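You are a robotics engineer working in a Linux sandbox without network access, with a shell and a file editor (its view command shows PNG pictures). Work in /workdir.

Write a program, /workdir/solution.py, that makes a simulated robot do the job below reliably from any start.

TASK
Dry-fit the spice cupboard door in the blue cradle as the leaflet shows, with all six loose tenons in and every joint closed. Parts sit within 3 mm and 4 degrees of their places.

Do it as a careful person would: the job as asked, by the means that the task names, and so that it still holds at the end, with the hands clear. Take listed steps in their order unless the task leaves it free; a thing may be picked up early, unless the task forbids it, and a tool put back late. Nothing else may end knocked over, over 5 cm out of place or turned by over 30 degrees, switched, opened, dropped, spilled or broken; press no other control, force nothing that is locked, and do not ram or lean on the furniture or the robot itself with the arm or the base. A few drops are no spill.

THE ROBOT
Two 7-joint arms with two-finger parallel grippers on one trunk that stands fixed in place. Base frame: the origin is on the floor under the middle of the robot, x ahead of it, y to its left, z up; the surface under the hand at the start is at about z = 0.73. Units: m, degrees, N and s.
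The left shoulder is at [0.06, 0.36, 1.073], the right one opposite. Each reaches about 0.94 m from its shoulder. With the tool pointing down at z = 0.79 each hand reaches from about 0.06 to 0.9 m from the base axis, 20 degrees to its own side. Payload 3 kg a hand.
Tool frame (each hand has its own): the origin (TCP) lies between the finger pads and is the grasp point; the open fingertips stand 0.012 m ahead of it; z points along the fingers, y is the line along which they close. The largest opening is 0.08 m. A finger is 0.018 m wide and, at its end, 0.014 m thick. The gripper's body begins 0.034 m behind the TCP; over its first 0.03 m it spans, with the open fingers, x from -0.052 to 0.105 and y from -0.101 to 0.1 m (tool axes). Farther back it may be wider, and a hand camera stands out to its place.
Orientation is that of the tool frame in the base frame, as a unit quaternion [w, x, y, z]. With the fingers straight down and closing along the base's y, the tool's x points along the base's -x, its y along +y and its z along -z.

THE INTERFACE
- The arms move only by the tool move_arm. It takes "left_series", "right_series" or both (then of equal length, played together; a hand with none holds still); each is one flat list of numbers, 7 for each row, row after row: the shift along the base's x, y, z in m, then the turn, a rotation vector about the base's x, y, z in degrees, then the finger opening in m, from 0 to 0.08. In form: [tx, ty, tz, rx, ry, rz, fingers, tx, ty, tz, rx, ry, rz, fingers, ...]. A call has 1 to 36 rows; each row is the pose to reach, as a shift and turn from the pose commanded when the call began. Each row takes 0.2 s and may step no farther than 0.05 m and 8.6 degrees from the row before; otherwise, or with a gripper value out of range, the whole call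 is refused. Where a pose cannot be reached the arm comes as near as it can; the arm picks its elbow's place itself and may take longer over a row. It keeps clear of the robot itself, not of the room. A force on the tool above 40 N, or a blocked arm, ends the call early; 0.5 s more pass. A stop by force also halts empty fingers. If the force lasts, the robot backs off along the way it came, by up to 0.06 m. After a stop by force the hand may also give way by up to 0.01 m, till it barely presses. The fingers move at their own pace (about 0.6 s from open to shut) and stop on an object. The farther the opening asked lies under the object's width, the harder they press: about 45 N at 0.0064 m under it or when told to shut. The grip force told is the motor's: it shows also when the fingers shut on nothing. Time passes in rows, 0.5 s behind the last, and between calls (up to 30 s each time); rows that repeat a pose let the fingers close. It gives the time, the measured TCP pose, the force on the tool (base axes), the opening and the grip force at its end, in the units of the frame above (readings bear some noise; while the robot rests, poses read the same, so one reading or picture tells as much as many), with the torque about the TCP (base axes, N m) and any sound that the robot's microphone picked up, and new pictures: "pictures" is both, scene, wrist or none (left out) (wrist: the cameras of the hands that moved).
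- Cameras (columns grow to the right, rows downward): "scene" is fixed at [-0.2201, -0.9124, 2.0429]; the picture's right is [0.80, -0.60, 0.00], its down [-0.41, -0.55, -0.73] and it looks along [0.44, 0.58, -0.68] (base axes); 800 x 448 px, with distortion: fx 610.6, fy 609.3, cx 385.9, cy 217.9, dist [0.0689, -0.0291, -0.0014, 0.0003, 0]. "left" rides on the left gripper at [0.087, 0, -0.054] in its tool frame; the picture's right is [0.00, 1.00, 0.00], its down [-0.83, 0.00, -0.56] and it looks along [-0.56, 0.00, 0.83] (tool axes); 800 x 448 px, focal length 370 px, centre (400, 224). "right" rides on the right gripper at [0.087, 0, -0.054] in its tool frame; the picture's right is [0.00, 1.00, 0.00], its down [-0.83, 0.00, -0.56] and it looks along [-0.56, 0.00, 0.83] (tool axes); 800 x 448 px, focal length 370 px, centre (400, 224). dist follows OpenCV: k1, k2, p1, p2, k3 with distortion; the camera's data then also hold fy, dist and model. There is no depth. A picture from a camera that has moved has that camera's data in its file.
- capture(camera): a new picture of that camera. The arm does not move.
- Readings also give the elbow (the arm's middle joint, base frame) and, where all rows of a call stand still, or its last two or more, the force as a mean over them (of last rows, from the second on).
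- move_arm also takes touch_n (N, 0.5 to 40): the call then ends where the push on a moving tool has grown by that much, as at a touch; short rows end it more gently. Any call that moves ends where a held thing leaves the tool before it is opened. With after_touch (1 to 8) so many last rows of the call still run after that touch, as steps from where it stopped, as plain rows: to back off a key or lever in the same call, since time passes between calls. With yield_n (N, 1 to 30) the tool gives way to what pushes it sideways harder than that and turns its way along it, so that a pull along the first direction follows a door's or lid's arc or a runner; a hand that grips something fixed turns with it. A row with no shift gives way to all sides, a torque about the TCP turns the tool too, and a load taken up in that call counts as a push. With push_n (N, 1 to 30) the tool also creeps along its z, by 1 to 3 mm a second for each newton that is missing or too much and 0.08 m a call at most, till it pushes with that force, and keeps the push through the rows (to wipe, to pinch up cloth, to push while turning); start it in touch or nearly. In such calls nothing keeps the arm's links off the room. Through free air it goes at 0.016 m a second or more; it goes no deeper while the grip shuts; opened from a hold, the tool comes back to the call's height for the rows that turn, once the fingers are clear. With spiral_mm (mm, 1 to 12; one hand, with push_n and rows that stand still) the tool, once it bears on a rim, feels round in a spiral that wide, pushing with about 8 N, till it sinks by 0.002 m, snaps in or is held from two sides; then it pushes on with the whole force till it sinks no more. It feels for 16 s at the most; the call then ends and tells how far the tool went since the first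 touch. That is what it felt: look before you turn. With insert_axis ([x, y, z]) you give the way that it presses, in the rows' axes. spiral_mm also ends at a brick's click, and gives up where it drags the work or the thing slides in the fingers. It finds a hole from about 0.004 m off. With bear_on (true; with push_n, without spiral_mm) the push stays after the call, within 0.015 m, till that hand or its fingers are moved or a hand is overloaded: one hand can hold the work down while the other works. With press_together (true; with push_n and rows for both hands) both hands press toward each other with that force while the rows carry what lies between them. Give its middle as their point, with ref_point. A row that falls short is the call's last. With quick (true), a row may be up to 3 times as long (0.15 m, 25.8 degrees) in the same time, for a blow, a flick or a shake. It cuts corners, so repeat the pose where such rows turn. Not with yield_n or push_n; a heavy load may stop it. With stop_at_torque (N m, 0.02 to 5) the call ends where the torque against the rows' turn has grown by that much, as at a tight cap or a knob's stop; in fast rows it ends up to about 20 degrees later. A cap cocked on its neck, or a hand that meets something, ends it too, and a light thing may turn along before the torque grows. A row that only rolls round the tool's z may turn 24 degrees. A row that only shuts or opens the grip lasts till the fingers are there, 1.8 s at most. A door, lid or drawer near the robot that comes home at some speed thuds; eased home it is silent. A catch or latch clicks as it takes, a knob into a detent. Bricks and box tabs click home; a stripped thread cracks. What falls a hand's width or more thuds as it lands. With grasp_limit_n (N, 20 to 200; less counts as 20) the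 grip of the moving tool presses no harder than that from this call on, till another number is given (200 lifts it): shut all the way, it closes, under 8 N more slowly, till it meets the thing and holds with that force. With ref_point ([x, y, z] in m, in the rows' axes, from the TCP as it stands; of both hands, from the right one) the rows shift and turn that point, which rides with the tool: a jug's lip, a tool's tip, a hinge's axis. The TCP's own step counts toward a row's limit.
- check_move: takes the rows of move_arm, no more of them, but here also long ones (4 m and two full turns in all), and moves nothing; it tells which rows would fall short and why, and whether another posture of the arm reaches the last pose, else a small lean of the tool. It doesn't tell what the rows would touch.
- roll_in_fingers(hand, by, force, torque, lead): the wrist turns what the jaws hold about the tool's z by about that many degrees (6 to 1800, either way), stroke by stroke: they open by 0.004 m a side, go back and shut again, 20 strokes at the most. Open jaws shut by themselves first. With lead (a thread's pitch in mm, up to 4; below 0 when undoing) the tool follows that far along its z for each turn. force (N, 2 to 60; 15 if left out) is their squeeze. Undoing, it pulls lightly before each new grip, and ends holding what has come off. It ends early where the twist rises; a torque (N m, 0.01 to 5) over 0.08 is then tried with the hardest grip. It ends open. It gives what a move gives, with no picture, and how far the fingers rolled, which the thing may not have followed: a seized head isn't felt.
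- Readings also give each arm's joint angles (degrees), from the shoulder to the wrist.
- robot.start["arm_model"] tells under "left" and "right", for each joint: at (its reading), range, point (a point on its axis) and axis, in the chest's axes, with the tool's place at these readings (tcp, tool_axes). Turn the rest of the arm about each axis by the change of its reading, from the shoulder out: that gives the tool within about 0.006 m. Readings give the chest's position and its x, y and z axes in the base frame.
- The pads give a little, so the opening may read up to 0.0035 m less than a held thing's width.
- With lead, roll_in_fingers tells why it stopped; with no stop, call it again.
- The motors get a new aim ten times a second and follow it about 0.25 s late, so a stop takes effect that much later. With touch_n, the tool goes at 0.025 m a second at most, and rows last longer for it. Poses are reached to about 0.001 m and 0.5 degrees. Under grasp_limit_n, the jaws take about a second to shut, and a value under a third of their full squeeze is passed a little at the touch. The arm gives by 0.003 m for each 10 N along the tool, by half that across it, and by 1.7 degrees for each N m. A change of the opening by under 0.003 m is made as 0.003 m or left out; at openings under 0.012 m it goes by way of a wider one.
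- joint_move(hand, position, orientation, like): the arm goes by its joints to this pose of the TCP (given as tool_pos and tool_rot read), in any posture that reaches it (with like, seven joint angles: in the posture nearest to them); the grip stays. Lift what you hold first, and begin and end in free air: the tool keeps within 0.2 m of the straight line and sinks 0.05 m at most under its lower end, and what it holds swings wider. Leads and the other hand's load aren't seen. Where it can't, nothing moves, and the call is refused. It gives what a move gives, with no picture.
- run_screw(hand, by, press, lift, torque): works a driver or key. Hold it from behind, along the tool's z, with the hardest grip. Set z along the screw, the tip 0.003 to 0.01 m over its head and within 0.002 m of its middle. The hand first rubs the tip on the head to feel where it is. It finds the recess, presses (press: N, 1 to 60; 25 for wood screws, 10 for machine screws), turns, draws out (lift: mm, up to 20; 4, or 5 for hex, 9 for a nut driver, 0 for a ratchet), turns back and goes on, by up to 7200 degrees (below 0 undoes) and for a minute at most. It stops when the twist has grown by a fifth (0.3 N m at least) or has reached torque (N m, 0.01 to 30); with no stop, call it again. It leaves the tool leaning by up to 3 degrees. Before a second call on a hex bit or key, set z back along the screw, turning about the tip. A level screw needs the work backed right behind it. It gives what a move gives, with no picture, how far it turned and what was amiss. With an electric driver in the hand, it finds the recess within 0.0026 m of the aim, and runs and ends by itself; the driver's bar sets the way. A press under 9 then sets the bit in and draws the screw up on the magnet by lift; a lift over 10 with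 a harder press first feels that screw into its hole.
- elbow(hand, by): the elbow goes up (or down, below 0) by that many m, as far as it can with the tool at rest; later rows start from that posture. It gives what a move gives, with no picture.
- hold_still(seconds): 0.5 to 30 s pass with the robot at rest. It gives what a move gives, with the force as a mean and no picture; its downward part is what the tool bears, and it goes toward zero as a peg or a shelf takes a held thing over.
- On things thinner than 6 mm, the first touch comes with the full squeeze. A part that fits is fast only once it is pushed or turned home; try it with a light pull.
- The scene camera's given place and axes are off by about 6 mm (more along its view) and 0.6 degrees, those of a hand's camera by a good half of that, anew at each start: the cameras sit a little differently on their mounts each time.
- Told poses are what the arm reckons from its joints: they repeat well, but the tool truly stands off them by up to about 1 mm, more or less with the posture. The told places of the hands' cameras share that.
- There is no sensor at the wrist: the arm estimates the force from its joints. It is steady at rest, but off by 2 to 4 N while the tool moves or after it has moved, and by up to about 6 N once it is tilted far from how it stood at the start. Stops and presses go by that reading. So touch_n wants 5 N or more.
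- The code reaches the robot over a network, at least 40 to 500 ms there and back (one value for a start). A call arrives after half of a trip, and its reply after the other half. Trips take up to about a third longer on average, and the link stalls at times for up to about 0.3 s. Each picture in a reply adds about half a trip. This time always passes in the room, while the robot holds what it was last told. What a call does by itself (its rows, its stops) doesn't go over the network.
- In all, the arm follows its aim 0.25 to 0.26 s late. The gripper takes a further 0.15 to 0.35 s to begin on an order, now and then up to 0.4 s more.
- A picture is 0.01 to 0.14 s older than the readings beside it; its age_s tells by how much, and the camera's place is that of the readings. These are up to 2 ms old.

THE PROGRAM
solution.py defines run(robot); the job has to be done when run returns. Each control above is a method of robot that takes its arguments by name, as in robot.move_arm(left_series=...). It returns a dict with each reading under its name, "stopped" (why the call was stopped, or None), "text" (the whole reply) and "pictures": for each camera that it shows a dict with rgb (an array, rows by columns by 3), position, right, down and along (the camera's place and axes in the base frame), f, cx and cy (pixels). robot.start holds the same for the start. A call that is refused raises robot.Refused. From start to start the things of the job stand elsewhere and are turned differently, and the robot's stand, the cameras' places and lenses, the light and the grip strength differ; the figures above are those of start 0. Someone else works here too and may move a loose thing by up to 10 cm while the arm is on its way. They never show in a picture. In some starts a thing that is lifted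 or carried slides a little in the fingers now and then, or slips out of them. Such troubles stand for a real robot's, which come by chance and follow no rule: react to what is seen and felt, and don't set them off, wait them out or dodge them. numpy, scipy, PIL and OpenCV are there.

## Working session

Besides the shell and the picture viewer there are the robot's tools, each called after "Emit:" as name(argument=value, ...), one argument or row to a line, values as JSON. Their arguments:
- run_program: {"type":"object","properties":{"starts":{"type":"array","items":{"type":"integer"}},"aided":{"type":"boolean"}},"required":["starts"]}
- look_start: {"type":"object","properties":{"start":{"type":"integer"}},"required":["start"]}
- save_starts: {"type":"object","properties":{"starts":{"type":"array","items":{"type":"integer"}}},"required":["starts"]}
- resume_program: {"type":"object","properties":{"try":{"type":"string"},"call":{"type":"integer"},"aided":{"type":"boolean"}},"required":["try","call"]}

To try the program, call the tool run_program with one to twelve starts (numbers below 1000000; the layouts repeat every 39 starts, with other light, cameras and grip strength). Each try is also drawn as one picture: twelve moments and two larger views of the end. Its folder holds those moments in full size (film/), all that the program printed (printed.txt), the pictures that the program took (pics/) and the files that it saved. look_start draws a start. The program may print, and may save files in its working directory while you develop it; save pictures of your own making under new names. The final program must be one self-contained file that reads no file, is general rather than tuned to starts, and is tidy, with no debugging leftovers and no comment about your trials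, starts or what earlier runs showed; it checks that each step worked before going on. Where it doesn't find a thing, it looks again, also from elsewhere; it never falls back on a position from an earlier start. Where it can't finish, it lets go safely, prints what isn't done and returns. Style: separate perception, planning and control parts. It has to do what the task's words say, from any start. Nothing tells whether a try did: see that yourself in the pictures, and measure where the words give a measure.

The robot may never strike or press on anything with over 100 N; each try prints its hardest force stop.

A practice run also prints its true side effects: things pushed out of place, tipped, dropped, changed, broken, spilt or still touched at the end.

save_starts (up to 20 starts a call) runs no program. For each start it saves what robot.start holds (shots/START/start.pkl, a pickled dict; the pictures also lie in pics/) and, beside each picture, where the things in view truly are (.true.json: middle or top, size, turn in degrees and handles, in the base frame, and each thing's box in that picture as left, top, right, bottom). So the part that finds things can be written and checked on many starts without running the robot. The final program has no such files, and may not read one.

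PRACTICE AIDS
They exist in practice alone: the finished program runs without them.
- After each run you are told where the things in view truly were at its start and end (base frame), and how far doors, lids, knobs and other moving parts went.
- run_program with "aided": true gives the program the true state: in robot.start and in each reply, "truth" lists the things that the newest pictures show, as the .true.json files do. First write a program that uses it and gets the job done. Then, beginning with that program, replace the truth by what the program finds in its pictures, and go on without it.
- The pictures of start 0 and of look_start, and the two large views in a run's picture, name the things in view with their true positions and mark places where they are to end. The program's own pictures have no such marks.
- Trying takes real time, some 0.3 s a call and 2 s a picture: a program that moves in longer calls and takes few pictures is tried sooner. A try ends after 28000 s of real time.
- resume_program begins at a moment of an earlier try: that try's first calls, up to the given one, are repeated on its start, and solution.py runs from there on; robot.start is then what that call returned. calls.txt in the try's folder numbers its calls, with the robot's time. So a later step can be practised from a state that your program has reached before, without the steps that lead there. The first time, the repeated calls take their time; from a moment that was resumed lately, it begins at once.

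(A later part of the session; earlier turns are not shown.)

View /workdir/runs/038_start333/film.png

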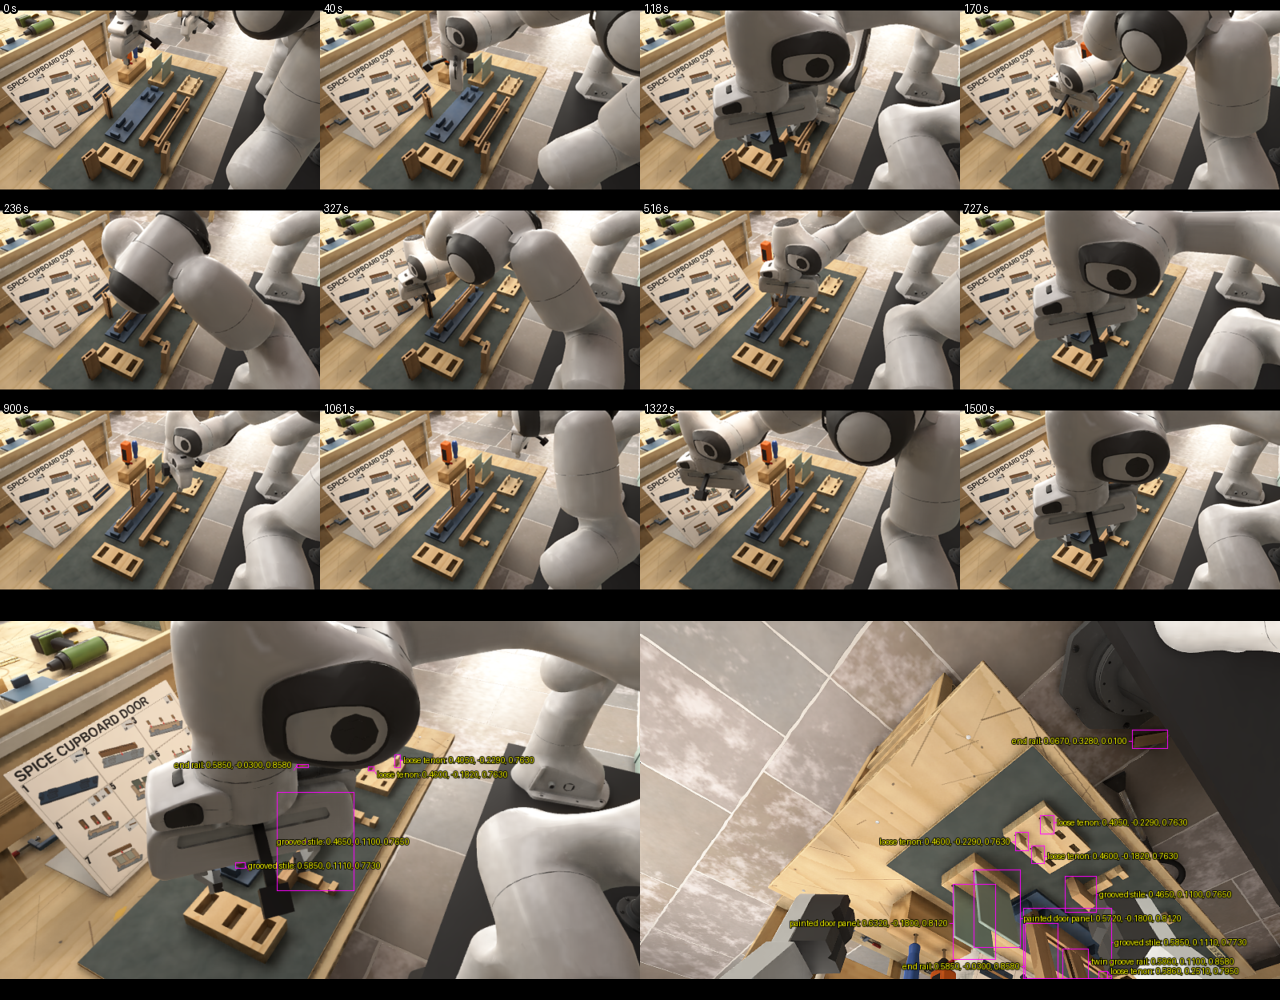

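```bash
cd /workdir; sed -n 140,703p src/e_plan.py
```

```text
                      (self.approach, hand_shape(self.span, self.span).boxes))
        return self.span < FULLY_OPEN - 0.006 and hands.clearance(bulk(self.kind, Pose())) > 0

    def above(self, part_pose, height):
        """The tool's pose on its way in, which leads down along the faces to be gripped."""
        closing = part_pose.R @ self.pose.R[:, 1]
        return (part_pose @ self.approach).shifted(unit(Z - closing[2] * closing) * height)

    def opening_at(self, part_pose, around):
        """The widest opening with which the hand has room to come to a part, or None."""
        def has_room(opening):
            return all(hands_at([self.above(part_pose, height)], self.width, opening).clearance(around) > 0
                       for height in (0, 0.02, 0.045))

        return first(filter(has_room, self.openings)) if has_room(self.openings[-1]) else None

    def turned(self, half_turn):
        return Grasp(self.kind, half_turn @ self.pose, half_turn(self.top), self.cost)

    def held(self, before):
        """The part's pose in the tool frame once the fingers, in shutting, have centred and squared it."""
        if self.approach is not self.pose:
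            return self.pose.inv
        off = before @ self.pose
        return Pose(off.t * (1, 0, 1), rotation(rotvec_of(off.R) * Y)) @ self.pose.inv


def pinch(kind, top, closing, tilt, shift, depth):
    """The tool's pose, in a part's frame, with the fingertips reaching so deep under its `top` face."""
    along = turn(closing, tilt) @ -top
    fingertip = (12 * np.cos(tilt * DEG) + 9 * abs(np.sin(tilt * DEG))) * MM
    axes = np.array([np.cross(closing, along), closing, along]).T
    return Pose(shift + top * (SIZES[kind] / 2 + fingertip - depth), axes)


def top_grasps(kind):
    """The ways to hold a part near its top end: by its faces and, for a rail, also by its edges."""
    offsets = (0, -25, 25) if kind == "panel" else (0, -20, 20, -40, 40) if "stile" in kind else (0,)
    leans = (0, -4, 4) if kind == "panel" else (0, -10, 10) if "stile" in kind else (0,)
    closings = (Y, -Y, -X, X) if kind in RAILS else (Y, -Y)
    for closing, tilt, offset, lean in itertools.product(closings, range(-30, 31, 10), offsets, leans):
        pose = pinch(kind, Z, closing, tilt, X * offset * MM, GRIP_DEPTHS[kind])
        edge = Pose(SIZES[kind] / 2 * (0, -np.sign(lean), -1))
        cost = (tilt / 15) ** 2 + abs(offset) / 15 + 6 * abs(closing[0]) + abs(lean) / 2
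        yield Grasp(kind, pose, Z, cost, edge @ Pose(R=turn(X, lean)) @ edge.inv @ pose if lean else None)


def low_grasps(part):
    """The ways to hold a part by a side that is up as it lies."""
    size, up, faces = SIZES[part.kind], part.pose.R[2], (*np.eye(3), *-np.eye(3))
    for top, closing in itertools.permutations(faces, 2):
        along = np.cross(closing, top)
        height, width, length = np.abs([top, closing, along]) @ size
        if top @ up > 0.55 and top @ closing == 0 and width < 0.06:
            for tilt, offset, share in itertools.product(range(-40, 41, 10), (0, -1, 1, -2, 2), (1, 0.88, 0.7, 0.5)):
                depth = share * min(height - 1.2 * MM, GRIP_DEPTHS[part.kind])
                if depth > 4.5 * MM:
                    pose = pinch(part.kind, top, closing, tilt, along * offset * min(length, 0.2) / 8, depth)
                    yield Grasp(part.kind, pose, top, (tilt / 20) ** 2 + abs(offset) / 2 + 8 * (1 - share))


def askew_grasps(part):
    """The low grasps with the hand turned about the vertical and rolled."""
    for grasp, yaw, roll in itertools.product(low_grasps(part), range(-40, 41, 10), (0, -18, 18)):
        if yaw or roll:
            approach = Pose(grasp.pose.t, turn(part.pose.R[2], yaw) @ grasp.pose.R @ turn(X, roll))
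            yield Grasp(part.kind, grasp.pose, grasp.top, grasp.cost + (abs(yaw) + abs(roll)) / 5, approach)


GRASPS = {kind: [grasp for grasp in top_grasps(kind) if grasp.fits] for kind in SIZES}


def side_by_side(held, taken):
    """Whether one hand can come to a part that the other holds, and that other hand then leave it."""
    def hand(grasp, opening, back):
        return Boxes((grasp.pose @ Pose(-Z * back), hand_shape(grasp.width, opening).boxes))

    return held.pose.R[:, 2] @ taken.pose.R[:, 2] < 0.5 and all(
        hand(held, held.release, leaving).clearance(hand(taken, taken.openings[1], coming)) > MM
        for leaving, coming in ((0, 0), (0, 0.02), (0.02, 0), (0, 0.05), (0.05, 0)))


def touching(spot, attitude):
    """The tool pose in which the lowest part of the shut fingertips rests on a spot."""
    corner = np.clip(-attitude[2, 0] / 0.1, -1, 1)
    return Pose(spot - attitude @ (9 * corner, 0, 12) * MM, attitude)


def contact(part, pose, direction):
    """The tool pose in which the shut fingertips, coming along a direction toward a pose, touch a part; or None."""
    tips, body = Shape().solid((-9, 9), (-14, 14), (-8, 12)).boxes, bulk(part.kind, part.pose)
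    pose = pose.shifted(-direction * 0.2)
    for _ in range(12):
        distance = Boxes((pose, tips)).clearance(body)
        if distance < 0.2 * MM:
            return pose
        pose = pose.shifted(direction * distance)
    return None


def pushing_poses(part, heading):
    """Tool poses in which the shut fingertips stand just behind a part, to push it along a heading."""
    heights, azimuth = part.pose(corners(part.kind))[:, 2], np.arctan2(heading[1], heading[0]) / DEG
    for yaw, pitch, roll, height in itertools.product(range(0, 360, 90), range(-45, 46, 15), (0, -15, 15),
                                                      np.linspace(heights.min() + 2 * MM, heights.max() - 5 * MM, 4)):
        spot = np.r_[part.pose.t[:2], height]
        pose = contact(part, touching(spot, tool_pose(spot, azimuth + yaw, pitch, roll).R), heading)
        pose = pose and pose.shifted(-heading * RUN_UP)
        if pose and hands_at([pose, pose.shifted(Z * 0.015)], 0, 0).clearance(bulk(part.kind, part.pose)) > 0:
            yield pose


def dragging_poses(part, dice):
    """Tool poses in which the shut fingertips bear on a part from above."""
    for place, angles in dice.uniform(-1, 1, (1500, 2, 3)):
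        spot = part.pose(place * np.minimum(SIZES[part.kind], 0.2) / 4)
        pose = contact(part, touching(spot, tool_pose(spot, *angles * (180, 45, 10)).R), -Z)
        if pose:
            yield pose.shifted(-Z * DRAG_DEPTH)


def sliding_moves(part, dice):
    """The ways to slide a part: the effort, the shift, and the tool poses to start from, the squarest first.

    It can be pushed along and across its length, and dragged, less surely, in any direction.
    """
    def ranked(poses):
        return tuple(sorted(poses, key=lambda pose: (180 - pose.lean) / 10 + 100 * pose.t[2]
                            + 10 * np.hypot(*(pose(Z * 0.012) - part.pose.t)[:2]) / SIZES[part.kind].max()))

    x, y, _ = max(part.pose.R.T * SIZES[part.kind][:, None] * (1, 1, 0), key=np.linalg.norm)
    skew = (np.arctan2(y, x) / DEG + 45) % 90 - 45
    headings = [turn(Z, azimuth + skew * (abs(skew) > 12)) @ X for azimuth in range(0, 360, 30)]
    drags = ranked(dragging_poses(part, dice))
    ways = [(1, heading, ranked(pushing_poses(part, heading))) for heading in headings[::3]]
    ways += [(2.5, heading, drags) for heading in headings]
    return [(effort + 3 * length, heading * length, starts)
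            for effort, heading, starts in ways for length in (0.025, 0.045, 0.07, 0.11, 0.16)]


def stages(pose, shift):
    return [pose.shifted(shift * share) for share in np.linspace(0.125, 1, 8)]


def can_slide(kind, pose, shift, around):
    """Whether nothing stands in the way of a part that is slid along, and it keeps away from the board's edge."""
    slim = bounds(kind) - np.sign(bounds(kind)) * 2 * MM
    return (inset(pose.t + shift) >= min(inset(pose.t), 0.02)
            and Boxes(*[(stage, slim) for stage in stages(pose, shift)]).clearance(around) > 0)


def settled(kind, pose, around):
    """Where a part that has been slid to a pose comes to rest: flat on the board, if there is room for that."""
    up = max((*pose.R.T, *-pose.R.T), key=lambda axis: axis[2])
    level = rotation(unit(np.cross(up, Z)) * np.arccos(min(up[2], 1))) @ pose.R
    flat = Pose((*pose.t[:2], np.abs(level[2]) @ SIZES[kind] / 2), level)
    return flat if flat.t[2] < pose.t[2] and bulk(kind, flat.shifted(Z * MM)).clearance(around) > 0 else pose


def search_pattern(count):
    """Level offsets that start at none and spread outward evenly."""
    return [turn(Z, 137.5 * rank + 40 * count) @ X * 0.6 * MM * np.sqrt(rank) for rank in range(count)]


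class Seat:
    """Where a part belongs.

    `depth` is how far above its place it meets its guides, and `force` how hard it may be pressed.
    To feel whether it goes in it is aimed a `probe` past their rim, and may `lag` by a share of that.
    A part that can't stand by itself may wait in the `stopover` for the other hand.
    """

    def __init__(self, name, kind, pose, depth=0.0, guides=(), force=8.0, probe=0.0065, lag=0.6):
        self.name, self.kind, self.pose = name, kind, pose
        self.depth, self.guides, self.force, self.probe, self.lag = depth, guides, force, probe, lag
        self.part, self.jammed, self.stopover = None, False, None

    def takes(self, part):
        """Whether a part stands in this seat's guides, though maybe not home."""
        rise = part.pose.t[2] - self.pose.t[2]
        return (part.kind == self.kind and rise < min(self.depth - 0.004, 0.02)
                and mismatch(part.pose, self.pose.shifted(Z * rise), self.kind, SYMMETRIES[self.kind]) < 0.004)

    def guiding_parts(self):
        """The parts that this one goes into, and those that they stand in."""
        return [part for guide in self.guides for part in (guide.part, *guide.guiding_parts())]

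    def aim(self):
        """The seat's pose, shifted and turned to suit its guides as they stand."""
        if not self.guides:
            return self.pose
        meant, actual = [], []
        for guide in self.guides:
            nearest = np.clip(guide.pose.inv(self.pose.t + Z), *bounds(guide.kind)[0])
            meant.append(guide.pose(nearest))
            actual.append(guide.part.pose(nearest))
        meant, shifts = np.array(meant), np.array(actual) - meant
        slope = np.polyfit(meant[:, 1], shifts[:, 0], 1)[0] if len(meant) > 1 else 0
        return Pose(self.pose.t + shifts.mean(0) * (1, 1, 0), turn(Z, -slope / DEG) @ self.pose.R)


def leaflet_steps():
    """The seats of the door, step by step as the leaflet has them; the panel farther from its rack goes first."""
    sides = ("left", "middle", "right")
    bottom = Seat("bottom stile", "bottom stile", standing("bottom stile", 0, 0, 12), 0.024)
    lower = [Seat(f"lower {side} tenon", "tenon", standing("tenon", 0, y, 36), 0.021, [bottom], 32, lag=0.35)
             for side, y in zip(sides, JOINTS)]
    rails = [Seat(f"{side} rail", kind, standing(kind, 0, y, 57, yaw), 0.019, [bottom], 20)
             for side, y, kind, yaw in zip(sides, JOINTS, ("end rail", "twin rail", "end rail"), (-90, 90, 90))]
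    panels = [Seat(f"{side} panel", "panel", standing("panel", 0, y / 2, 49), 0.133, pair)
              for side, y, pair in zip(sides[::2], JOINTS[::2], (rails[:2], rails[1:]))]
    panels[0].stopover = Seat("the other opening", "panel", panels[1].pose, panels[1].depth, rails[1:])
    upper = [Seat(f"upper {side} tenon", "tenon", standing("tenon", 0, y, 161), 0.021, [rail], 32)
             for side, y, rail in zip(sides, JOINTS, rails)]
    top = Seat("top stile", "top stile", standing("top stile", 0, 0, 182), 0.019, upper, 28, 0.011)
    return [[bottom], lower, rails, panels[:1], panels[1:], upper, [top]]


class Transfer:
    """One hand takes a part to a seat; `flip` turns a symmetric part end for end on the way.

    With an `onward` transfer, the seat is the place in the air at which the other hand takes over.
    """

    def __init__(self, part, seat, hand, grasp, flip, opening, cost=0.0, onward=None):
        self.part, self.seat, self.hand, self.grasp = part, seat, hand, grasp
        self.flip, self.opening, self.cost, self.onward = flip, opening, cost, onward


class Slide:
    """One hand pushes or drags a part: the tool goes from `start`, in the part's frame, along a `shift`."""

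    def __init__(self, part, hand, start, shift):
        self.part, self.hand, self.start, self.shift = part, hand, start, shift


def has_fallen(part):
    """Whether a part lies about, or is a tenon that stands out of its rack."""
    return part.play is LYING or part.kind == "tenon" and part.play is STANDING


def cheapest(choices):
    return sorted((choice for choice in choices if choice[0] < np.inf), key=lambda choice: choice[0])


class Planner:
    """Chooses transfers and ways that are in reach and touch nothing; the more `setbacks`, the more varied."""

    def __init__(self, scene, reaches, calibrations):
        self.scene, self.reaches, self.calibrations = scene, reaches, calibrations
        self.setbacks, self.dice = 0, np.random.default_rng(0)

    def strain(self, hand, poses, rise=0.0):
        """The arm's strain at kit poses, or as far above them, whichever is worse."""
        kit = self.calibrations[hand].kit
        positions = kit(np.reshape([pose.t for pose in poses], (-1, 3)))
        axes = kit.R @ np.reshape([pose.R for pose in poses], (-1, 3, 3))
        strains = np.maximum(*[self.reaches[hand].strain(positions + Z * lift, axes) for lift in (0, rise)])
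        return strains + self.dice.random(len(poses)) * self.setbacks

    def around(self, *without, roaming=0.0):
        """The obstacles, but for these parts."""
        parts = [part for part in self.scene.parts + self.scene.ghosts if part not in without and not part.holder]
        return obstacles(self.scene, parts, roaming)

    def takings(self, pose, hand, grasps):
        """The cost of taking a part at a pose with each of these grasps."""
        return dict(zip(grasps, self.strain(hand, [pose @ grasp.approach for grasp in grasps], 0.06)))

    def deliveries(self, seat, hand, grasps):
        """The cost, grasp and flip of each way in which a hand reaches a seat from above."""
        pairs = [(grasp, flip) for grasp in grasps for flip in SYMMETRIES[seat.kind]
                 if seat.pose.R[2] @ flip(grasp.top) > 0.5]
        strains = self.strain(hand, [seat.pose @ flip @ grasp.pose for grasp, flip in pairs], seat.depth + HOVER)
        return [(strain + grasp.cost, grasp, flip) for strain, (grasp, flip) in zip(strains, pairs)]

    def direct(self, part, seat, without=(), grasps=None):
        """The cheapest single transfer of a part to a seat, or None."""
        grasps, around, choices = grasps or GRASPS[part.kind], self.around(part, *without), []
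        if core(part.kind, seat.pose).clearance(around) < 0:
            return None
        for hand in HANDS:
            costs = self.takings(part.pose, hand, grasps)
< truncated lines 284-319 >
..., transfer, loose):
        """A transfer that gets rid of the part which is held in another, or None.

        The racks come last for a part that may sit askew in the fingers.
        """
        part, hand, grasp, around = transfer.part, transfer.hand, transfer.grasp, self.around()
        places = self.resting_places(part, grasp, loose)
        if part.kind == "tenon" or self.setbacks > 2:
            places = sorted(places, key=lambda seat: seat.depth)
        return first(Transfer(part, seat, hand, grasp, flip, transfer.opening)
                     for seat in places for _, _, flip in cheapest(self.deliveries(seat, hand, [grasp]))
                     if grasp.hand(seat.pose @ flip, grasp.release).clearance(around) > 0)

    def detour(self, part, spots, helps, grasps=None):
        """A transfer of a part to one of the spots after which `helps()` is true, or None."""
        home = part.pose
        for spot in spots:
            part.pose = spot.pose
            helpful = helps()
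            part.pose = home
            transfer = helpful and self.direct(part, spot, grasps=grasps)
            if transfer:
                return transfer
        return None

    # ---- what to do next ----

    def next_move(self, seats, loose):
        """The next Transfer or Slide for these empty seats: one that fills a seat, or makes that possible.

        Parts that have fallen come first, then the rail that is most in the way, then the first seat.
        """
        pairs = [(part, seat) for seat in seats for part in loose if part.kind == seat.kind]
        if seats[0].kind in RAILS and pairs:
            nearest = min((part for part, _ in pairs), key=lambda part: np.abs(part.pose.t[:2] / (1, 2.5)).max())
            foremost = [(part, seat) for part, seat in pairs if part is nearest]
        else:
            foremost = [(part, seat) for part, seat in pairs if seat is seats[0]]
        fallen = [(part, seat) for part, seat in pairs if has_fallen(part)]
        for pairs in (fallen, foremost, pairs):
            transfers = list(filter(None, (self.direct(*pair) for pair in pairs)))
            if transfers:
                return min(transfers, key=lambda transfer: transfer.cost)
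            for part, seat in pairs:
                transfer = self.clear_way(part, seat, loose) or self.bring_nearer(part, seat, loose)
                if transfer:
                    return transfer
            for part in filter(has_fallen, dict.fromkeys(part for part, _ in pairs)):
                move = self.rescue(part, seats, loose) or self.make_room(part, seats, loose)
                if move:
                    return move
        return None

    def clear_way(self, part, seat, loose):
        """A transfer that takes away a rail which stands in the hand's way, or None."""
        rails = [rail for rail in loose if rail.kind in RAILS and rail is not part]
        for count in (1, 2, 3):
            for rail, *rest in itertools.combinations(rails, count):
                if self.direct(part, seat, (rail, *rest)):
                    spots = itertools.islice(self.free_spots(rail, rail.pose.t + (-0.15, 0.15, 0), loose), 150)
                    transfer = self.detour(rail, spots, lambda: self.direct(part, seat, rest))
                    if transfer:
                        return transfer
        return None

    def bring_nearer(self, part, seat, loose):
        """A transfer that stands a part where it can be taken anew for its seat, or None."""
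        def easy():
            onward = self.direct(part, seat)
            return onward and onward.cost < 5 + 2 * self.setbacks

        if part.pose.lean > 60:
            return None
        if part.kind == "panel":
            spots = filter(None, [seat.stopover])
        else:
            spots = self.free_spots(part, np.array([-0.19, (part.pose.t[1] + seat.pose.t[1]) / 2, 0]), loose)
        return self.detour(part, itertools.islice(spots, 150), easy)

    # ---- parts that have fallen over ----

    def rescue(self, part, seats, loose):
        """The most direct move that brings a fallen part nearer to its seat, or None."""
        return (self.righting(part, seats, loose) or self.lay_open(part, seats, loose, low_grasps(part))
                or self.lay_open(part, seats, loose, askew_grasps(part)) or self.sliding(part))

    def make_room(self, part, seats, loose):
        """A transfer of the top stile to the front notch of its rack, if that frees a fallen part; or None."""
        pose = standing("top stile", STILE_NOTCHES["bottom stile"], 0, RACK_FLOOR)
        stile = first(other for other in loose if other.kind == "top stile" and other is not part)
        if stile and bulk(stile.kind, pose.shifted(Z * MM)).clearance(self.around()) > 0:
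            notch = Seat("the front notch", stile.kind, pose, RACK_DEPTHS[stile.kind])
            return self.detour(stile, [notch], lambda: self.rescue(part, seats, loose))
        return None

    def lifts(self, part, grasps):
        """The cost, hand, grasp and opening of each way to lift a part with one of these grasps."""
        grasps, around = list(grasps), self.around(part)
        costs = {hand: self.takings(part.pose, hand, grasps) for hand in HANDS}
        openings = {grasp: grasp.opening_at(part.pose, around) for grasp in grasps
                    if min(costs[hand][grasp] for hand in HANDS) < np.inf}
        return cheapest((costs[hand][grasp] + grasp.cost + (grasp.openings[0] - opening) / 0.005, hand, grasp, opening)
                        for grasp, opening in openings.items() if opening and grasp.fits for hand in HANDS)

    def righting(self, part, seats, loose):
        """A transfer in which one hand lifts a part as it lies and the other takes it over by its top, or None."""
        around, lifts, takes = self.around(part), self.lifts(part, low_grasps(part)), {hand: [] for hand in HANDS}
        grasps = [grasp for grasp in GRASPS[part.kind] if grasp.approach is grasp.pose]
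        goals = [seat for seat in seats if seat.kind == part.kind]
        asides = list(itertools.islice(self.resting_places(part, grasps[0], loose), 6))
        for hand, seat in itertools.product(HANDS, goals + asides if lifts else []):
            for cost, grasp, flip in cheapest(self.deliveries(seat, hand, grasps))[:8]:
                if grasp.hand(seat.pose @ flip, grasp.release).clearance(around) > 0:
                    takes[hand] += [(cost + 6 * (seat in asides), seat, grasp.turned(half_turn), flip @ half_turn)
                                    for half_turn in SYMMETRIES[part.kind]]
        choices = cheapest((lift[0] + take[0], lift[1:], take[1:])
                           for lift in lifts[:150] for take in takes[OTHER[lift[1]]])
        tried = set()
        for cost, (giver, held, opening), (seat, taken, flip) in choices:
            pair = (giver, held, taken.pose.t.round(4).tobytes(), taken.pose.R.round(3).tobytes())
            if pair not in tried and len(tried) < 3000:
                tried.add(pair)
                meeting = side_by_side(held, taken) and self.meeting(part.kind, giver, held, taken)
                if meeting:
                    onward = Transfer(part, seat, OTHER[giver], taken, flip, taken.openings[1])
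                    midair = Seat("the other hand", part.kind, meeting)
                    return Transfer(part, midair, giver, held, Pose(), opening, cost, onward)
        return None

    def meeting(self, kind, giver, held, taken):
        """A pose for a part, low over the board, at which both hands can hold it with these grasps; or None."""
        a, b = held.pose.R[:, 2], taken.pose.R[:, 2]
        across = unit(b - a) * HANDS[giver]
        ahead = unit(np.cross(a + b + 0.01 * held.pose.R[:, 0], across))
        attitude = np.array([ahead, across, np.cross(ahead, across)])
        middle = self.calibrations[giver].kit.inv((0.5, 0, 0))[1]
        choices = list(itertools.product((-0.15, -0.21, -0.27), (0.17, 0.24, 0.33), (0, -20, 20, 90, -90, 180)))
        poses = [Pose((x, middle, z), turn(Y, swing) @ attitude) for x, z, swing in choices]
        costs = np.array(choices)[:, :2] @ (-15, 10)
        for hand, grasp in ((giver, held), (OTHER[giver], taken)):
            tools = [pose @ grasp.pose for pose in poses]
            costs += self.strain(hand, tools) + [(180 - tool.lean) / 8 + 6 * max(-tool.R[0, 2], 0) for tool in tools]
            costs[[tool.lean < 80 for tool in tools]] = np.inf
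        around = self.around(roaming=0.03)
        return first(pose for _, pose in cheapest(zip(costs, poses))
                     if all(boxes.clearance(around) > 0.02
                            for boxes in (held.hand(pose, FULLY_OPEN), taken.hand(pose, FULLY_OPEN), bulk(kind, pose))))

    def lay_open(self, part, seats, loose, grasps):
        """A transfer, with one of these grasps, that lays a part where there is room to take it anew; or None."""
        def easy():
            return (first(self.direct(part, seat) for seat in seats if seat.kind == part.kind)
                    or self.righting(part, seats, loose))

        grasps = list(dict.fromkeys(grasp for _, _, grasp, _ in self.lifts(part, grasps)))
        for top in dict.fromkeys(tuple(grasp.top) for grasp in grasps):
            chosen = [grasp for grasp in grasps if tuple(grasp.top) == top][:60]
            spots = (spot for spot in itertools.islice(self.free_spots(part, part.pose.t, loose, np.array(top)), 300)
                     if self.direct(part, spot, grasps=chosen))
            transfer = self.detour(part, itertools.islice(spots, 0, 36, 3), easy, chosen)
            if transfer:
                return transfer
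        return None

    def sliding(self, part):
        """The first Slide of the easiest series of them after which a part can be lifted, or None."""
        around, kinds = self.around(part), (list(low_grasps(part)), list(askew_grasps(part)))
        grasps = [grasp for some in kinds for grasp in self.dice.permutation(some)[:80] if grasp.fits]
        moves = [(effort + 0.3 * self.setbacks * self.dice.random(), shift, starts)
                 for effort, shift, starts in sliding_moves(part, self.dice)]

        @functools.cache
        def usable(pose, starts):
            starts = [start.shifted(pose.t - part.pose.t) for start in starts]
            roomy = (start for start in starts if hands_at([start], 0, 0).clearance(around) > 0)
            return list(itertools.islice(((hand, start) for start in roomy for hand in HANDS
                                          if self.strain(hand, [start], 0.06)[0] < np.inf), 40))

        def slide_from(pose, shift, starts):
            return first(Slide(part, hand, pose.inv @ start, shift) for hand, start in usable(pose, starts)
                         if self.strain(hand, [start.shifted(shift)])[0] < np.inf
                         and hands_at([start.shifted(Z * 0.03), *stages(start, shift)], 0, 0).clearance(around) > 0)

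        def is_liftable(pose):
            return any(strain < np.inf and grasp.opening_at(pose, around)
                       for hand in HANDS for grasp, strain in self.takings(pose, hand, grasps).items())

        queue, reached = [(effort, part.pose, None, *move) for effort, *move in moves], set()
        while queue and len(reached) < 120:
            queue.sort(key=lambda option: -option[0])
            cost, pose, opener, shift, starts = queue.pop()
            cell = tuple(np.rint((pose.t + shift)[:2] / 0.02))
            free = cell not in reached and can_slide(part.kind, pose, shift, around)
            slide = free and slide_from(pose, shift, starts)
            if slide:
                pose, opener = settled(part.kind, pose.shifted(shift), around), opener or slide
                if is_liftable(pose):
                    return opener
                reached.add(cell)
                queue += [(cost + effort, pose, opener, *move) for effort, *move in moves]
        return None

    # ---- poses for pressing and looking, and the ways between ----

    def pressing(self, spot):
        """The hand and the tool's attitude with which to press on a spot in the open."""
        attitudes = [tool_pose(spot, yaw, pitch) for yaw in range(0, 360, 45) for pitch in (0, -10, 10, -20, 20)]
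        costs = {(hand, i): strain + (180 - pose.lean) / 5 for hand in HANDS
                 for i, (pose, strain) in enumerate(zip(attitudes, self.strain(hand, attitudes, 0.05)))}
        hand, i = min(costs, key=costs.get)
        return hand, attitudes[i].R

    def watching(self, hand, spot, worker):
        """A pose from which a hand sees the door's face at a spot, well away from the `worker` tool there."""
        choices = list(itertools.product((0.36, 0.40, 0.44, 0.48), (35, 45, 55, 65)))
        poses = [looking_at(spot, distance, -HANDS[hand] * azimuth, 64, 60) for distance, azimuth in choices]
        working = hands_at([worker.shifted(Z * drop) for drop in (0, -0.08, -0.16)], 0, 0.04)
        room = np.array([hands_at([pose], 0, FULLY_OPEN).clearance(working) for pose in poses])
        ahead = self.calibrations[hand].kit([pose.t for pose in poses])[:, 0]
        costs = self.strain(hand, poses) + np.array(choices) @ (12, 0.05)
        return poses[np.argmin(costs + 200 * np.maximum(0.045 - room, 0) + 200 * np.maximum(0.33 - ahead, 0))]

    def viewpoints(self, hand, spot, azimuths, stations):
        """Poses from which a hand sees a spot toward these azimuths, as near as is safe, in the order of their yaw."""
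        around, kit, poses = self.around(roaming=0.03), self.calibrations[hand].kit, []
        for azimuth in azimuths:
            trials = [looking_at(spot, distance, azimuth, slant, gaze) for distance, slant, gaze in stations]
            poses.append(first(pose for pose, strain in zip(trials, self.strain(hand, trials)) if strain < np.inf
                               and hands_at([pose], 0, FULLY_OPEN).clearance(around) > 0.03))
        return sorted(filter(None, poses), key=lambda pose: self.reaches[hand].angles(kit @ pose)[0])

    def way(self, hand, start, goal, opening, load=None):
        """Waypoints from one kit pose to another: up, across as low as is clear, and down."""
        around, kit = self.around(roaming=ROAMING), self.calibrations[hand].kit
        height = goal.t[2]
        while True:
            ends = [pose.shifted(Z * max(height - pose.t[2], 0)) for pose in (start, goal)]
            line = self.reaches[hand].line(kit @ ends[0], kit @ ends[1], np.linspace(0, 1, 25))
            poses = [kit.inv @ pose for pose in line]
            swept = [hands_at(poses, 0, opening)]
            if load:
                slid = load.pose.shifted(Z * GRIP_DEPTHS[load.kind] / 3)
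                swept.append(Boxes(*[(pose @ slid, bounds(load.kind)) for pose in poses]))
            if min(boxes.clearance(around) for boxes in swept) > 0.018 or height > 0.42:
                return [*ends, goal]
            height += 0.015
```

```bash
cd /workdir; ls runs/038_start333 runs/038_start333/film | tr '\n' ' '; grep -n -i "left the tool\|stopped" runs/038_start333/calls.txt | head; head -c 600 runs/038_start333/calls.txt; echo; grep -n -i "left the tool\|stopped" runs/038_start330/calls.txt | head; cat dev/bare.py
```

```text
runs/038_start333: calls.txt film film.png pics printed.txt solution.py  runs/038_start333/film: 00_0s.png 01_40s.png 02_118s.png 03_170s.png 04_236s.png 05_327s.png 06_516s.png 07_727s.png 08_900s.png 09_1061s.png 10_1322s.png 11_1500s.png 1 3.1 s move_arm
2 4.8 s joint_move
3 6.9 s move_arm
4 7.8 s move_arm
5 13.9 s move_arm
6 14.8 s move_arm
7 17.3 s move_arm
8 18.3 s move_arm
9 22.5 s move_arm
10 23.5 s move_arm
11 28.9 s move_arm
12 29.9 s move_arm
13 34.6 s move_arm
14 35.6 s move_arm
15 38.8 s move_arm
16 39.8 s move_arm
17 45.3 s move_arm
18 46.9 s joint_move
19 50.7 s move_arm
20 51.6 s move_arm
21 54.3 s move_arm
22 55.3 s move_arm
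23 58.5 s move_arm
24 59.5 s move_arm
25 64.4 s move_arm
26 65.4 s move_arm
27 68.8 s move_arm
28 69.8 s move_arm
29 104.4 s move_arm
30 106.1 s joint_move
31 110.6 s move_arm
32 111.6 s move
# views of a run that kept no log: calibrated anew from its survey pictures
exec(open('/workdir/dev/load.py').read())
class Bare:
    def __init__(s,name,origin):
        s.dir=glob.glob(f'/workdir/runs/{name}*')[0]; st=start_of(0); s.scene=Scene()
        s.cal={h:Calibration(told_of(st,h).inv@camera_pose(st['pictures'][h])) for h in HANDS}
        s.files={int(f.split('/')[-1].split('_')[0]):f for f in glob.glob(s.dir+'/pics/*.png') if '/000_' not in f}
        order=sorted(s.files)
        for h in HANDS:
            s.cal[h].start_from(Pose(origin))
            own=[n for n in order[1:14] if h in s.files[n] and json.load(open(s.files[n][:-3]+'json'))['position'][2]>1.07]
            e=s.scene.calibrate([s.view(n) for n in own]); print(h,own,e.points,round(e.share,2))
    def view(s,n,gap=0.08):
        f=s.files[n]; h='left' if 'left' in f.split('/')[-1] else 'right'
        p=dict(json.load(open(f[:-3]+'json')),rgb=cv2.imread(f)[...,::-1])
        return View(p,h,camera_pose(p)@s.cal[h].told_mount.inv,gap,s.cal[h])
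```

View /workdir/runs/038_start330/film.png

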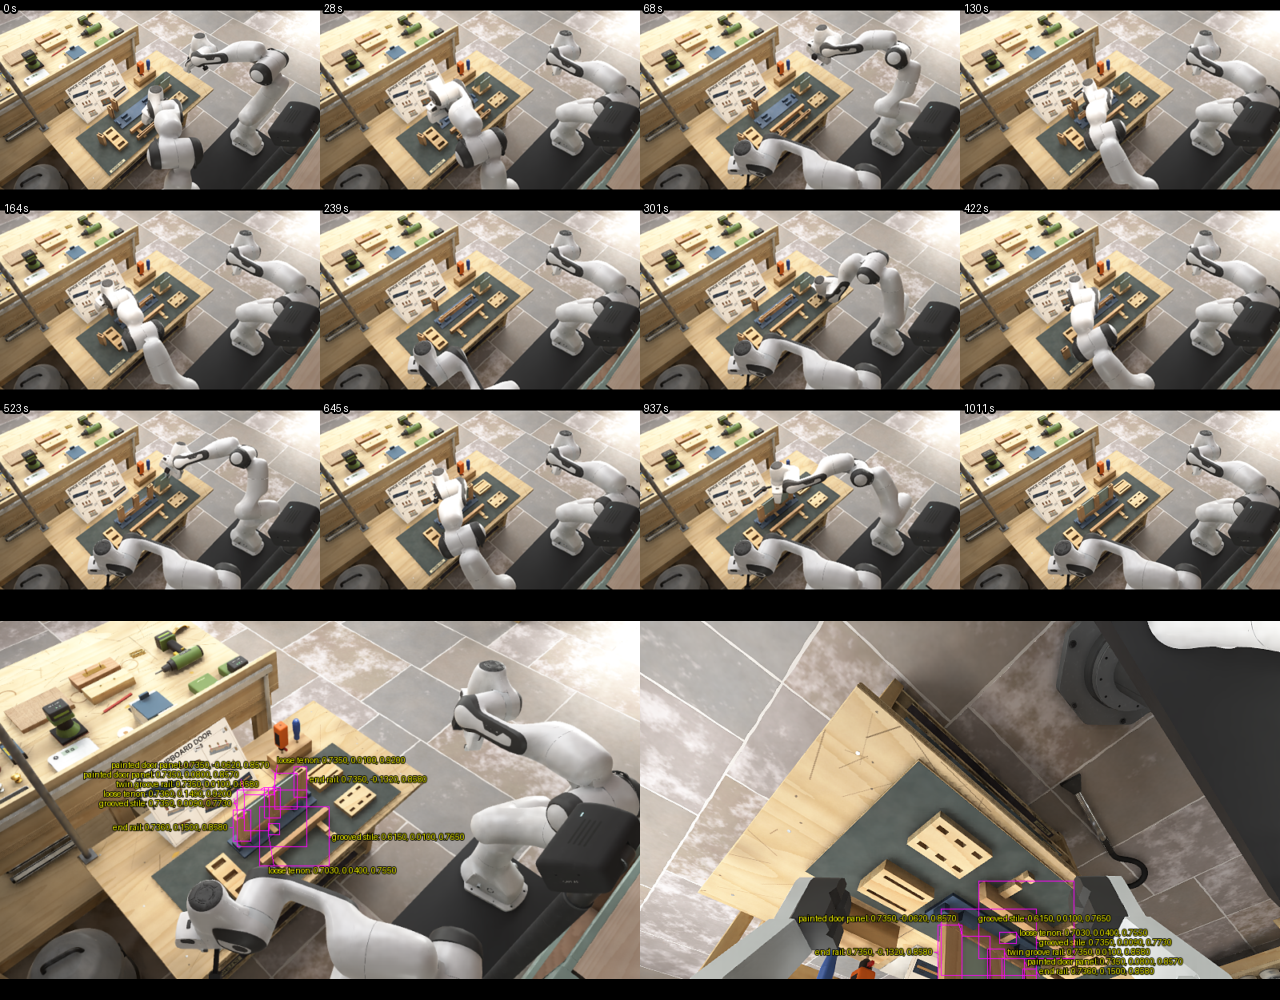

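```bash
cd /workdir; cat dev/load.py; ls dev; ls runs/038_start330/pics | grep png | tail -45 | tr '\n' ' '; tail -75 runs/038_start330/calls.txt | awk '{printf "%s:%s ", $1,$2}'; sed -n 422,460p src/e_plan.py
```

```text
import types,sys,pickle,json,time,glob
sys.path.insert(0,'/workdir/dev')
for _f in sorted(glob.glob('/workdir/src/*.py')): exec(compile(open(_f).read(),_f,'exec'))
np.set_printoptions(precision=2,suppress=True,linewidth=170)
KIND={'grooved stile':'stile','end rail':'end rail','twin groove rail':'twin rail','loose tenon':'tenon','painted door panel':'panel'}
def start_of(s): return pickle.load(open(f'/workdir/shots/{s}/start.pkl','rb'))
def truth_of(s):
    seen={}
    for c in ('scene','left','right'):
        for t in json.load(open(f'/workdir/shots/{s}/pics/000_{c}.true.json'))['things']: seen[(t['name'],tuple(t.get('centre',t.get('top',[]))))]=t
    T=list(seen.values()); top=[t for t in T if t['name']=='grooved stile' and t['tilt']>170][0]
    return np.array([top['centre'][0]+0.12,top['centre'][1],0.739]),T
def told_of(r,h):
    q=r[h+'_tool_rot']; return Pose(r[h+'_tool_pos'],Rotation.from_quat([*q[1:],q[0]]).as_matrix())
def draw(view,bodies,scale=1):
    s=Samples(view,bodies); s.search(3); m,t=s.match(0.8)
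    im=cv2.resize(np.clip(view.image[...,::-1],0,255).astype('u1'),None,fx=scale,fy=scale,interpolation=cv2.INTER_CUBIC)
    for p,mm,tt in zip(s.pixels,m,t):
        cv2.circle(im,tuple(int(round(((v+0.5)*scale-0.5)*16)) for v in p),12 if scale==1 else 18,(0,255,0) if tt>0.5 and abs(mm)<1 else (0,0,255),-1,cv2.LINE_AA,4)
    return im
from mont import mont
class Run:
    def __init__(s,name):
        s.dir=glob.glob(f'/workdir/runs/{name}*')[0]; s.log=pickle.load(open(s.dir+'/log.pkl','rb')); s.looks={l['call']:l for l in s.log['looks']}
        st=s.log['start']; s.cal={h:Calibration(told_of(st,h).inv@camera_pose(st['pictures'][h])) for h in HANDS}
        s.origin=s.log.get('origin')
        F=sorted([f for f in glob.glob(s.dir+'/pics/*.png') if '/000_' not in f],key=lambda f:int(f.split('/')[-1].split('_')[0])); s.files=dict(zip(s.picture_calls(),F))
        for l in s.log['looks']: s.cal[l['hand']].mount=Pose(*l['mount']); s.cal[l['hand']].kit=Pose(*l['kit'])
    def reply(s,n): return s.log['calls'][n-1][2]
    def picture_calls(s): return [i+1 for i,c in enumerate(s.log['calls']) if c[2]['pictures']]
    def view(s,n):
        r=s.reply(n); (h,p),=r['pictures'].items(); p=dict(p,rgb=cv2.imread(s.files[n])[...,::-1])
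        v=View(p,h,told_of(r,h),r[h+'_finger_gap'],s.cal[h]); v.call=n; return v
    def state(s,n,when='before'):
        l=s.looks[n]; v=s.view(n); sc=Scene(); sc.parts=[]; focus=[]
        s.cal[v.hand].mount=Pose(*l['mount']); s.cal[v.hand].kit=Pose(*l['kit'])
        for k,p,play,holder,f,*more in l[when]:
            b=Body(k,Pose(*p),play); sc.parts.append(b)
            if holder: b.holder=types.SimpleNamespace(hand=holder,tool=v.tool) if isinstance(holder,str) else types.SimpleNamespace(hand=holder[0],tool=Pose(*holder[1]))
            if holder and not isinstance(holder,str): b.as_put=Pose(*holder[2])
            if more: b.doubt=more[0]
            if f: focus.append(b)
        if when=='after': v.arm_error=Pose(*l['arm_error'])
        return v,sc,focus
def crop(v,sc,body,scale=3,size=(260,220)):
    im=draw(v,[sc.kit]+sc.parts,scale)
    c=v.pixels(v.to_camera(body).t[None])[0]; x0=int(np.clip(c[0]-size[0]/2,0,800-size[0])); y0=int(np.clip(c[1]-size[1]/2,0,448-size[1]))
    return im[y0*scale:(y0+size[1])*scale,x0*scale:(x0+size[0])*scale].copy()
def replay_search(run,i):
    s=run.log['searches'][i]; sc=Scene(); sc.parts=[Body(k,Pose(*p),play) for k,p,play in s['parts']]; sc.missing=list(s['missing']); sc.leaflet.pose=Pose(*s['leaflet'])
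    def views(s):
        out=[run.view(n) for n in s['calls']]
        for v,e in zip(out,s['errors']): v.arm_error=Pose(*e)
        return out
    if i:
        s0=run.log['searches'][1 if run.log['searches'][1]['calls']==run.log['searches'][0]['calls'] and i>1 else 0]; sc0=Scene(); sc0.leaflet.pose=sc.leaflet.pose
        sc0.parts=[Body(k,Pose(*p),play) for k,p,play in run.log['plans'][0]['parts'] and [x[:3] for x in run.log['plans'][0]['parts']]]; sc.first_maps=sc0.edge_maps(views(s0))
    return sc,views(s),(s['args'] or [EVERYWHERE])[0]
def replay_plan(run,i):
    p=run.log['plans'][i]; sc=Scene(); sc.missing=[]; sc.leaflet.pose=Pose(*p['leaflet']); sc.parts=[]; loose=[]
    for k,pose,play,l in p['parts']:
        play=next((x for x in (STANDING,LYING) if np.array_equal(x,play)),play); sc.parts.append(Body(k,Pose(*pose),play))
        if l: loose.append(sc.parts[-1])
    cal={h:Calibration(Pose()) for h in HANDS}
    for h in HANDS: cal[h].kit=Pose(*p['kits'][h])
    steps=leaflet_steps(); allseats=[s for st in steps for s in st]
    for s in allseats: s.part=next((b for b in sc.parts if b not in loose and s.takes(b)),None)
    return sc,Planner(sc,{h:Reach(run.log['start'],h) for h in HANDS},cal),[s for s in allseats if s.name in p['seats']],loose
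G.pkl
__pycache__
bare.py
brief.sh
calls.py
compl.py
ed.py
endmont.py
exp_hand.py
falltest.py
findtest.py
geofit.py
geofit2.py
groovetest.py
leaflets.pkl
load.py
looktest.py
mkresume.py
mont.py
padfit.py
paneltest.py
plantest.py
plaus.py
probe.py
rect.py
reg.sh
regress.py
regsum.py
res286.py
res286_tail.txt
show.py
show.sh
slidetest.py
solution_023.py
solution_030.py
solution_038.py
src_v1
src_v2
src_v3
src_v4
src_v5
src_v6
src_v7
stiletest.py
sum.sh
surveytest.py
t1.py
t2.py
t3.py
t4.py
t5.py
tail.py
tenonstats.py
watchtest.py
xlib.py
327_right.png 333_right.png 339_right.png 341_left.png 343_right.png 344_left.png 368_right.png 374_left.png 384_left.png 386_left.png 388_left.png 390_left.png 392_left.png 394_left.png 399_right.png 404_right.png 406_right.png 411_right.png 415_left.png 418_left.png 423_left.png 425_left.png 441_left.png 443_left.png 446_left.png 450_right.png 455_right.png 457_right.png 474_right.png 477_right.png 479_right.png 484_right.png 486_right.png 488_right.png 490_right.png 492_right.png 494_right.png 496_right.png 502_right.png 504_right.png 506_right.png 508_right.png 510_right.png 512_right.png 514_right.png 395:764.4 396:765.9 397:766.7 398:770.9 399:771.7 400:774.8 401:775.7 402:794.6 403:796.1 404:799.4 405:800.2 406:803.0 407:804.4 408:806.1 409:811.5 410:812.4 411:814.6 412:815.5 413:817.5 414:818.9 415:819.7 416:820.9 417:822.4 418:823.6 419:825.2 420:826.2 421:827.3 422:828.1 423:829.0 424:829.8 425:830.9 426:832.1 427:833.5 428:834.4 429:840.1 430:840.9 431:841.8 432:845.1 433:845.9 434:876.8 435:878.7 436:882.5 437:883.4 438:886.2 439:887.0 440:890.5 441:891.3 442:894.1 443:894.9 444:897.6 445:898.5 446:901.2 447:902.0 448:905.0 449:905.8 450:936.7 451:938.3 452:943.8 453:948.1 454:948.9 455:951.8 456:952.7 457:956.2 458:957.0 459:960.0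 460:960.8 461:963.6 462:964.5 463:967.2 464:968.0 465:970.7 466:971.6 467:1007.1 468:1009.3 469:1010.5             costs = self.takings(part.pose, hand, grasps)
            choices += [(cost + costs[grasp], hand, grasp, flip)
                        for cost, grasp, flip in self.deliveries(seat, hand, grasps)]
        for cost, hand, grasp, flip in cheapest(choices):
            opening = grasp.opening_at(part.pose, around)
            if opening and grasp.hand(seat.pose @ flip, grasp.release).clearance(around) > 0:
                return Transfer(part, seat, hand, grasp, flip, opening, cost)
        return None

    # ---- places to put things aside ----

    def free_spots(self, part, near, loose, top=Z):
        """Places on the board where a part can rest out of the way with that face up, nearest first."""
        around, attitude = self.around(part), np.roll(np.eye(3), 2 - np.argmax(np.abs(top)), axis=0)
        attitude = attitude if top.sum() > 0 else turn(X, 180) @ attitude
        half = np.abs(attitude) @ SIZES[part.kind] / 2
        margin = np.array([20, 20, -1] if top[2] else [26, 26, -1]) * MM
        work = np.array([other.pose.t[:2] for other in loose if other is not part]
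                        + [(0, joint * MM) for joint in JOINTS])
        spots = np.array(list(itertools.product(range(-220, 101, 20), range(-420, 421, 30), [0]))) * MM
        for spot in spots[np.argsort(np.linalg.norm((spots - near)[:, :2], axis=1))]:
            if part.kind == "tenon" or np.linalg.norm(work - spot[:2], axis=1).min() > 0.1:
                for yaw in (90, -90, 0, 180)[::1 if part.kind == "end rail" or not top[2] else 2]:
                    place = upright(*spot + Z * half, yaw)
                    if Boxes((place, np.array([[-half - margin, half + margin]]))).clearance(around) > 0:
                        yield Seat("a free spot", part.kind, place @ Pose(R=attitude))

    def resting_places(self, part, grasp, loose):
        """Where a part that is held with a grasp can be set down: in an empty rack, or else on the board."""
        others = [other for other in self.scene.parts if other is not part]
        for kind, pose in RACK_PLACES:
            if kind == part.kind and has_room(Body(kind, pose), others):
                yield Seat("its rack", kind, pose, RACK_DEPTHS[kind])
        if part.kind != "panel":
            yield from itertools.islice(self.free_spots(part, part.place.t, loose, grasp.top), 150)

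    def setting_down(self, transfer, loose):
        """A transfer that gets rid of the part which is held in another, or None.
```

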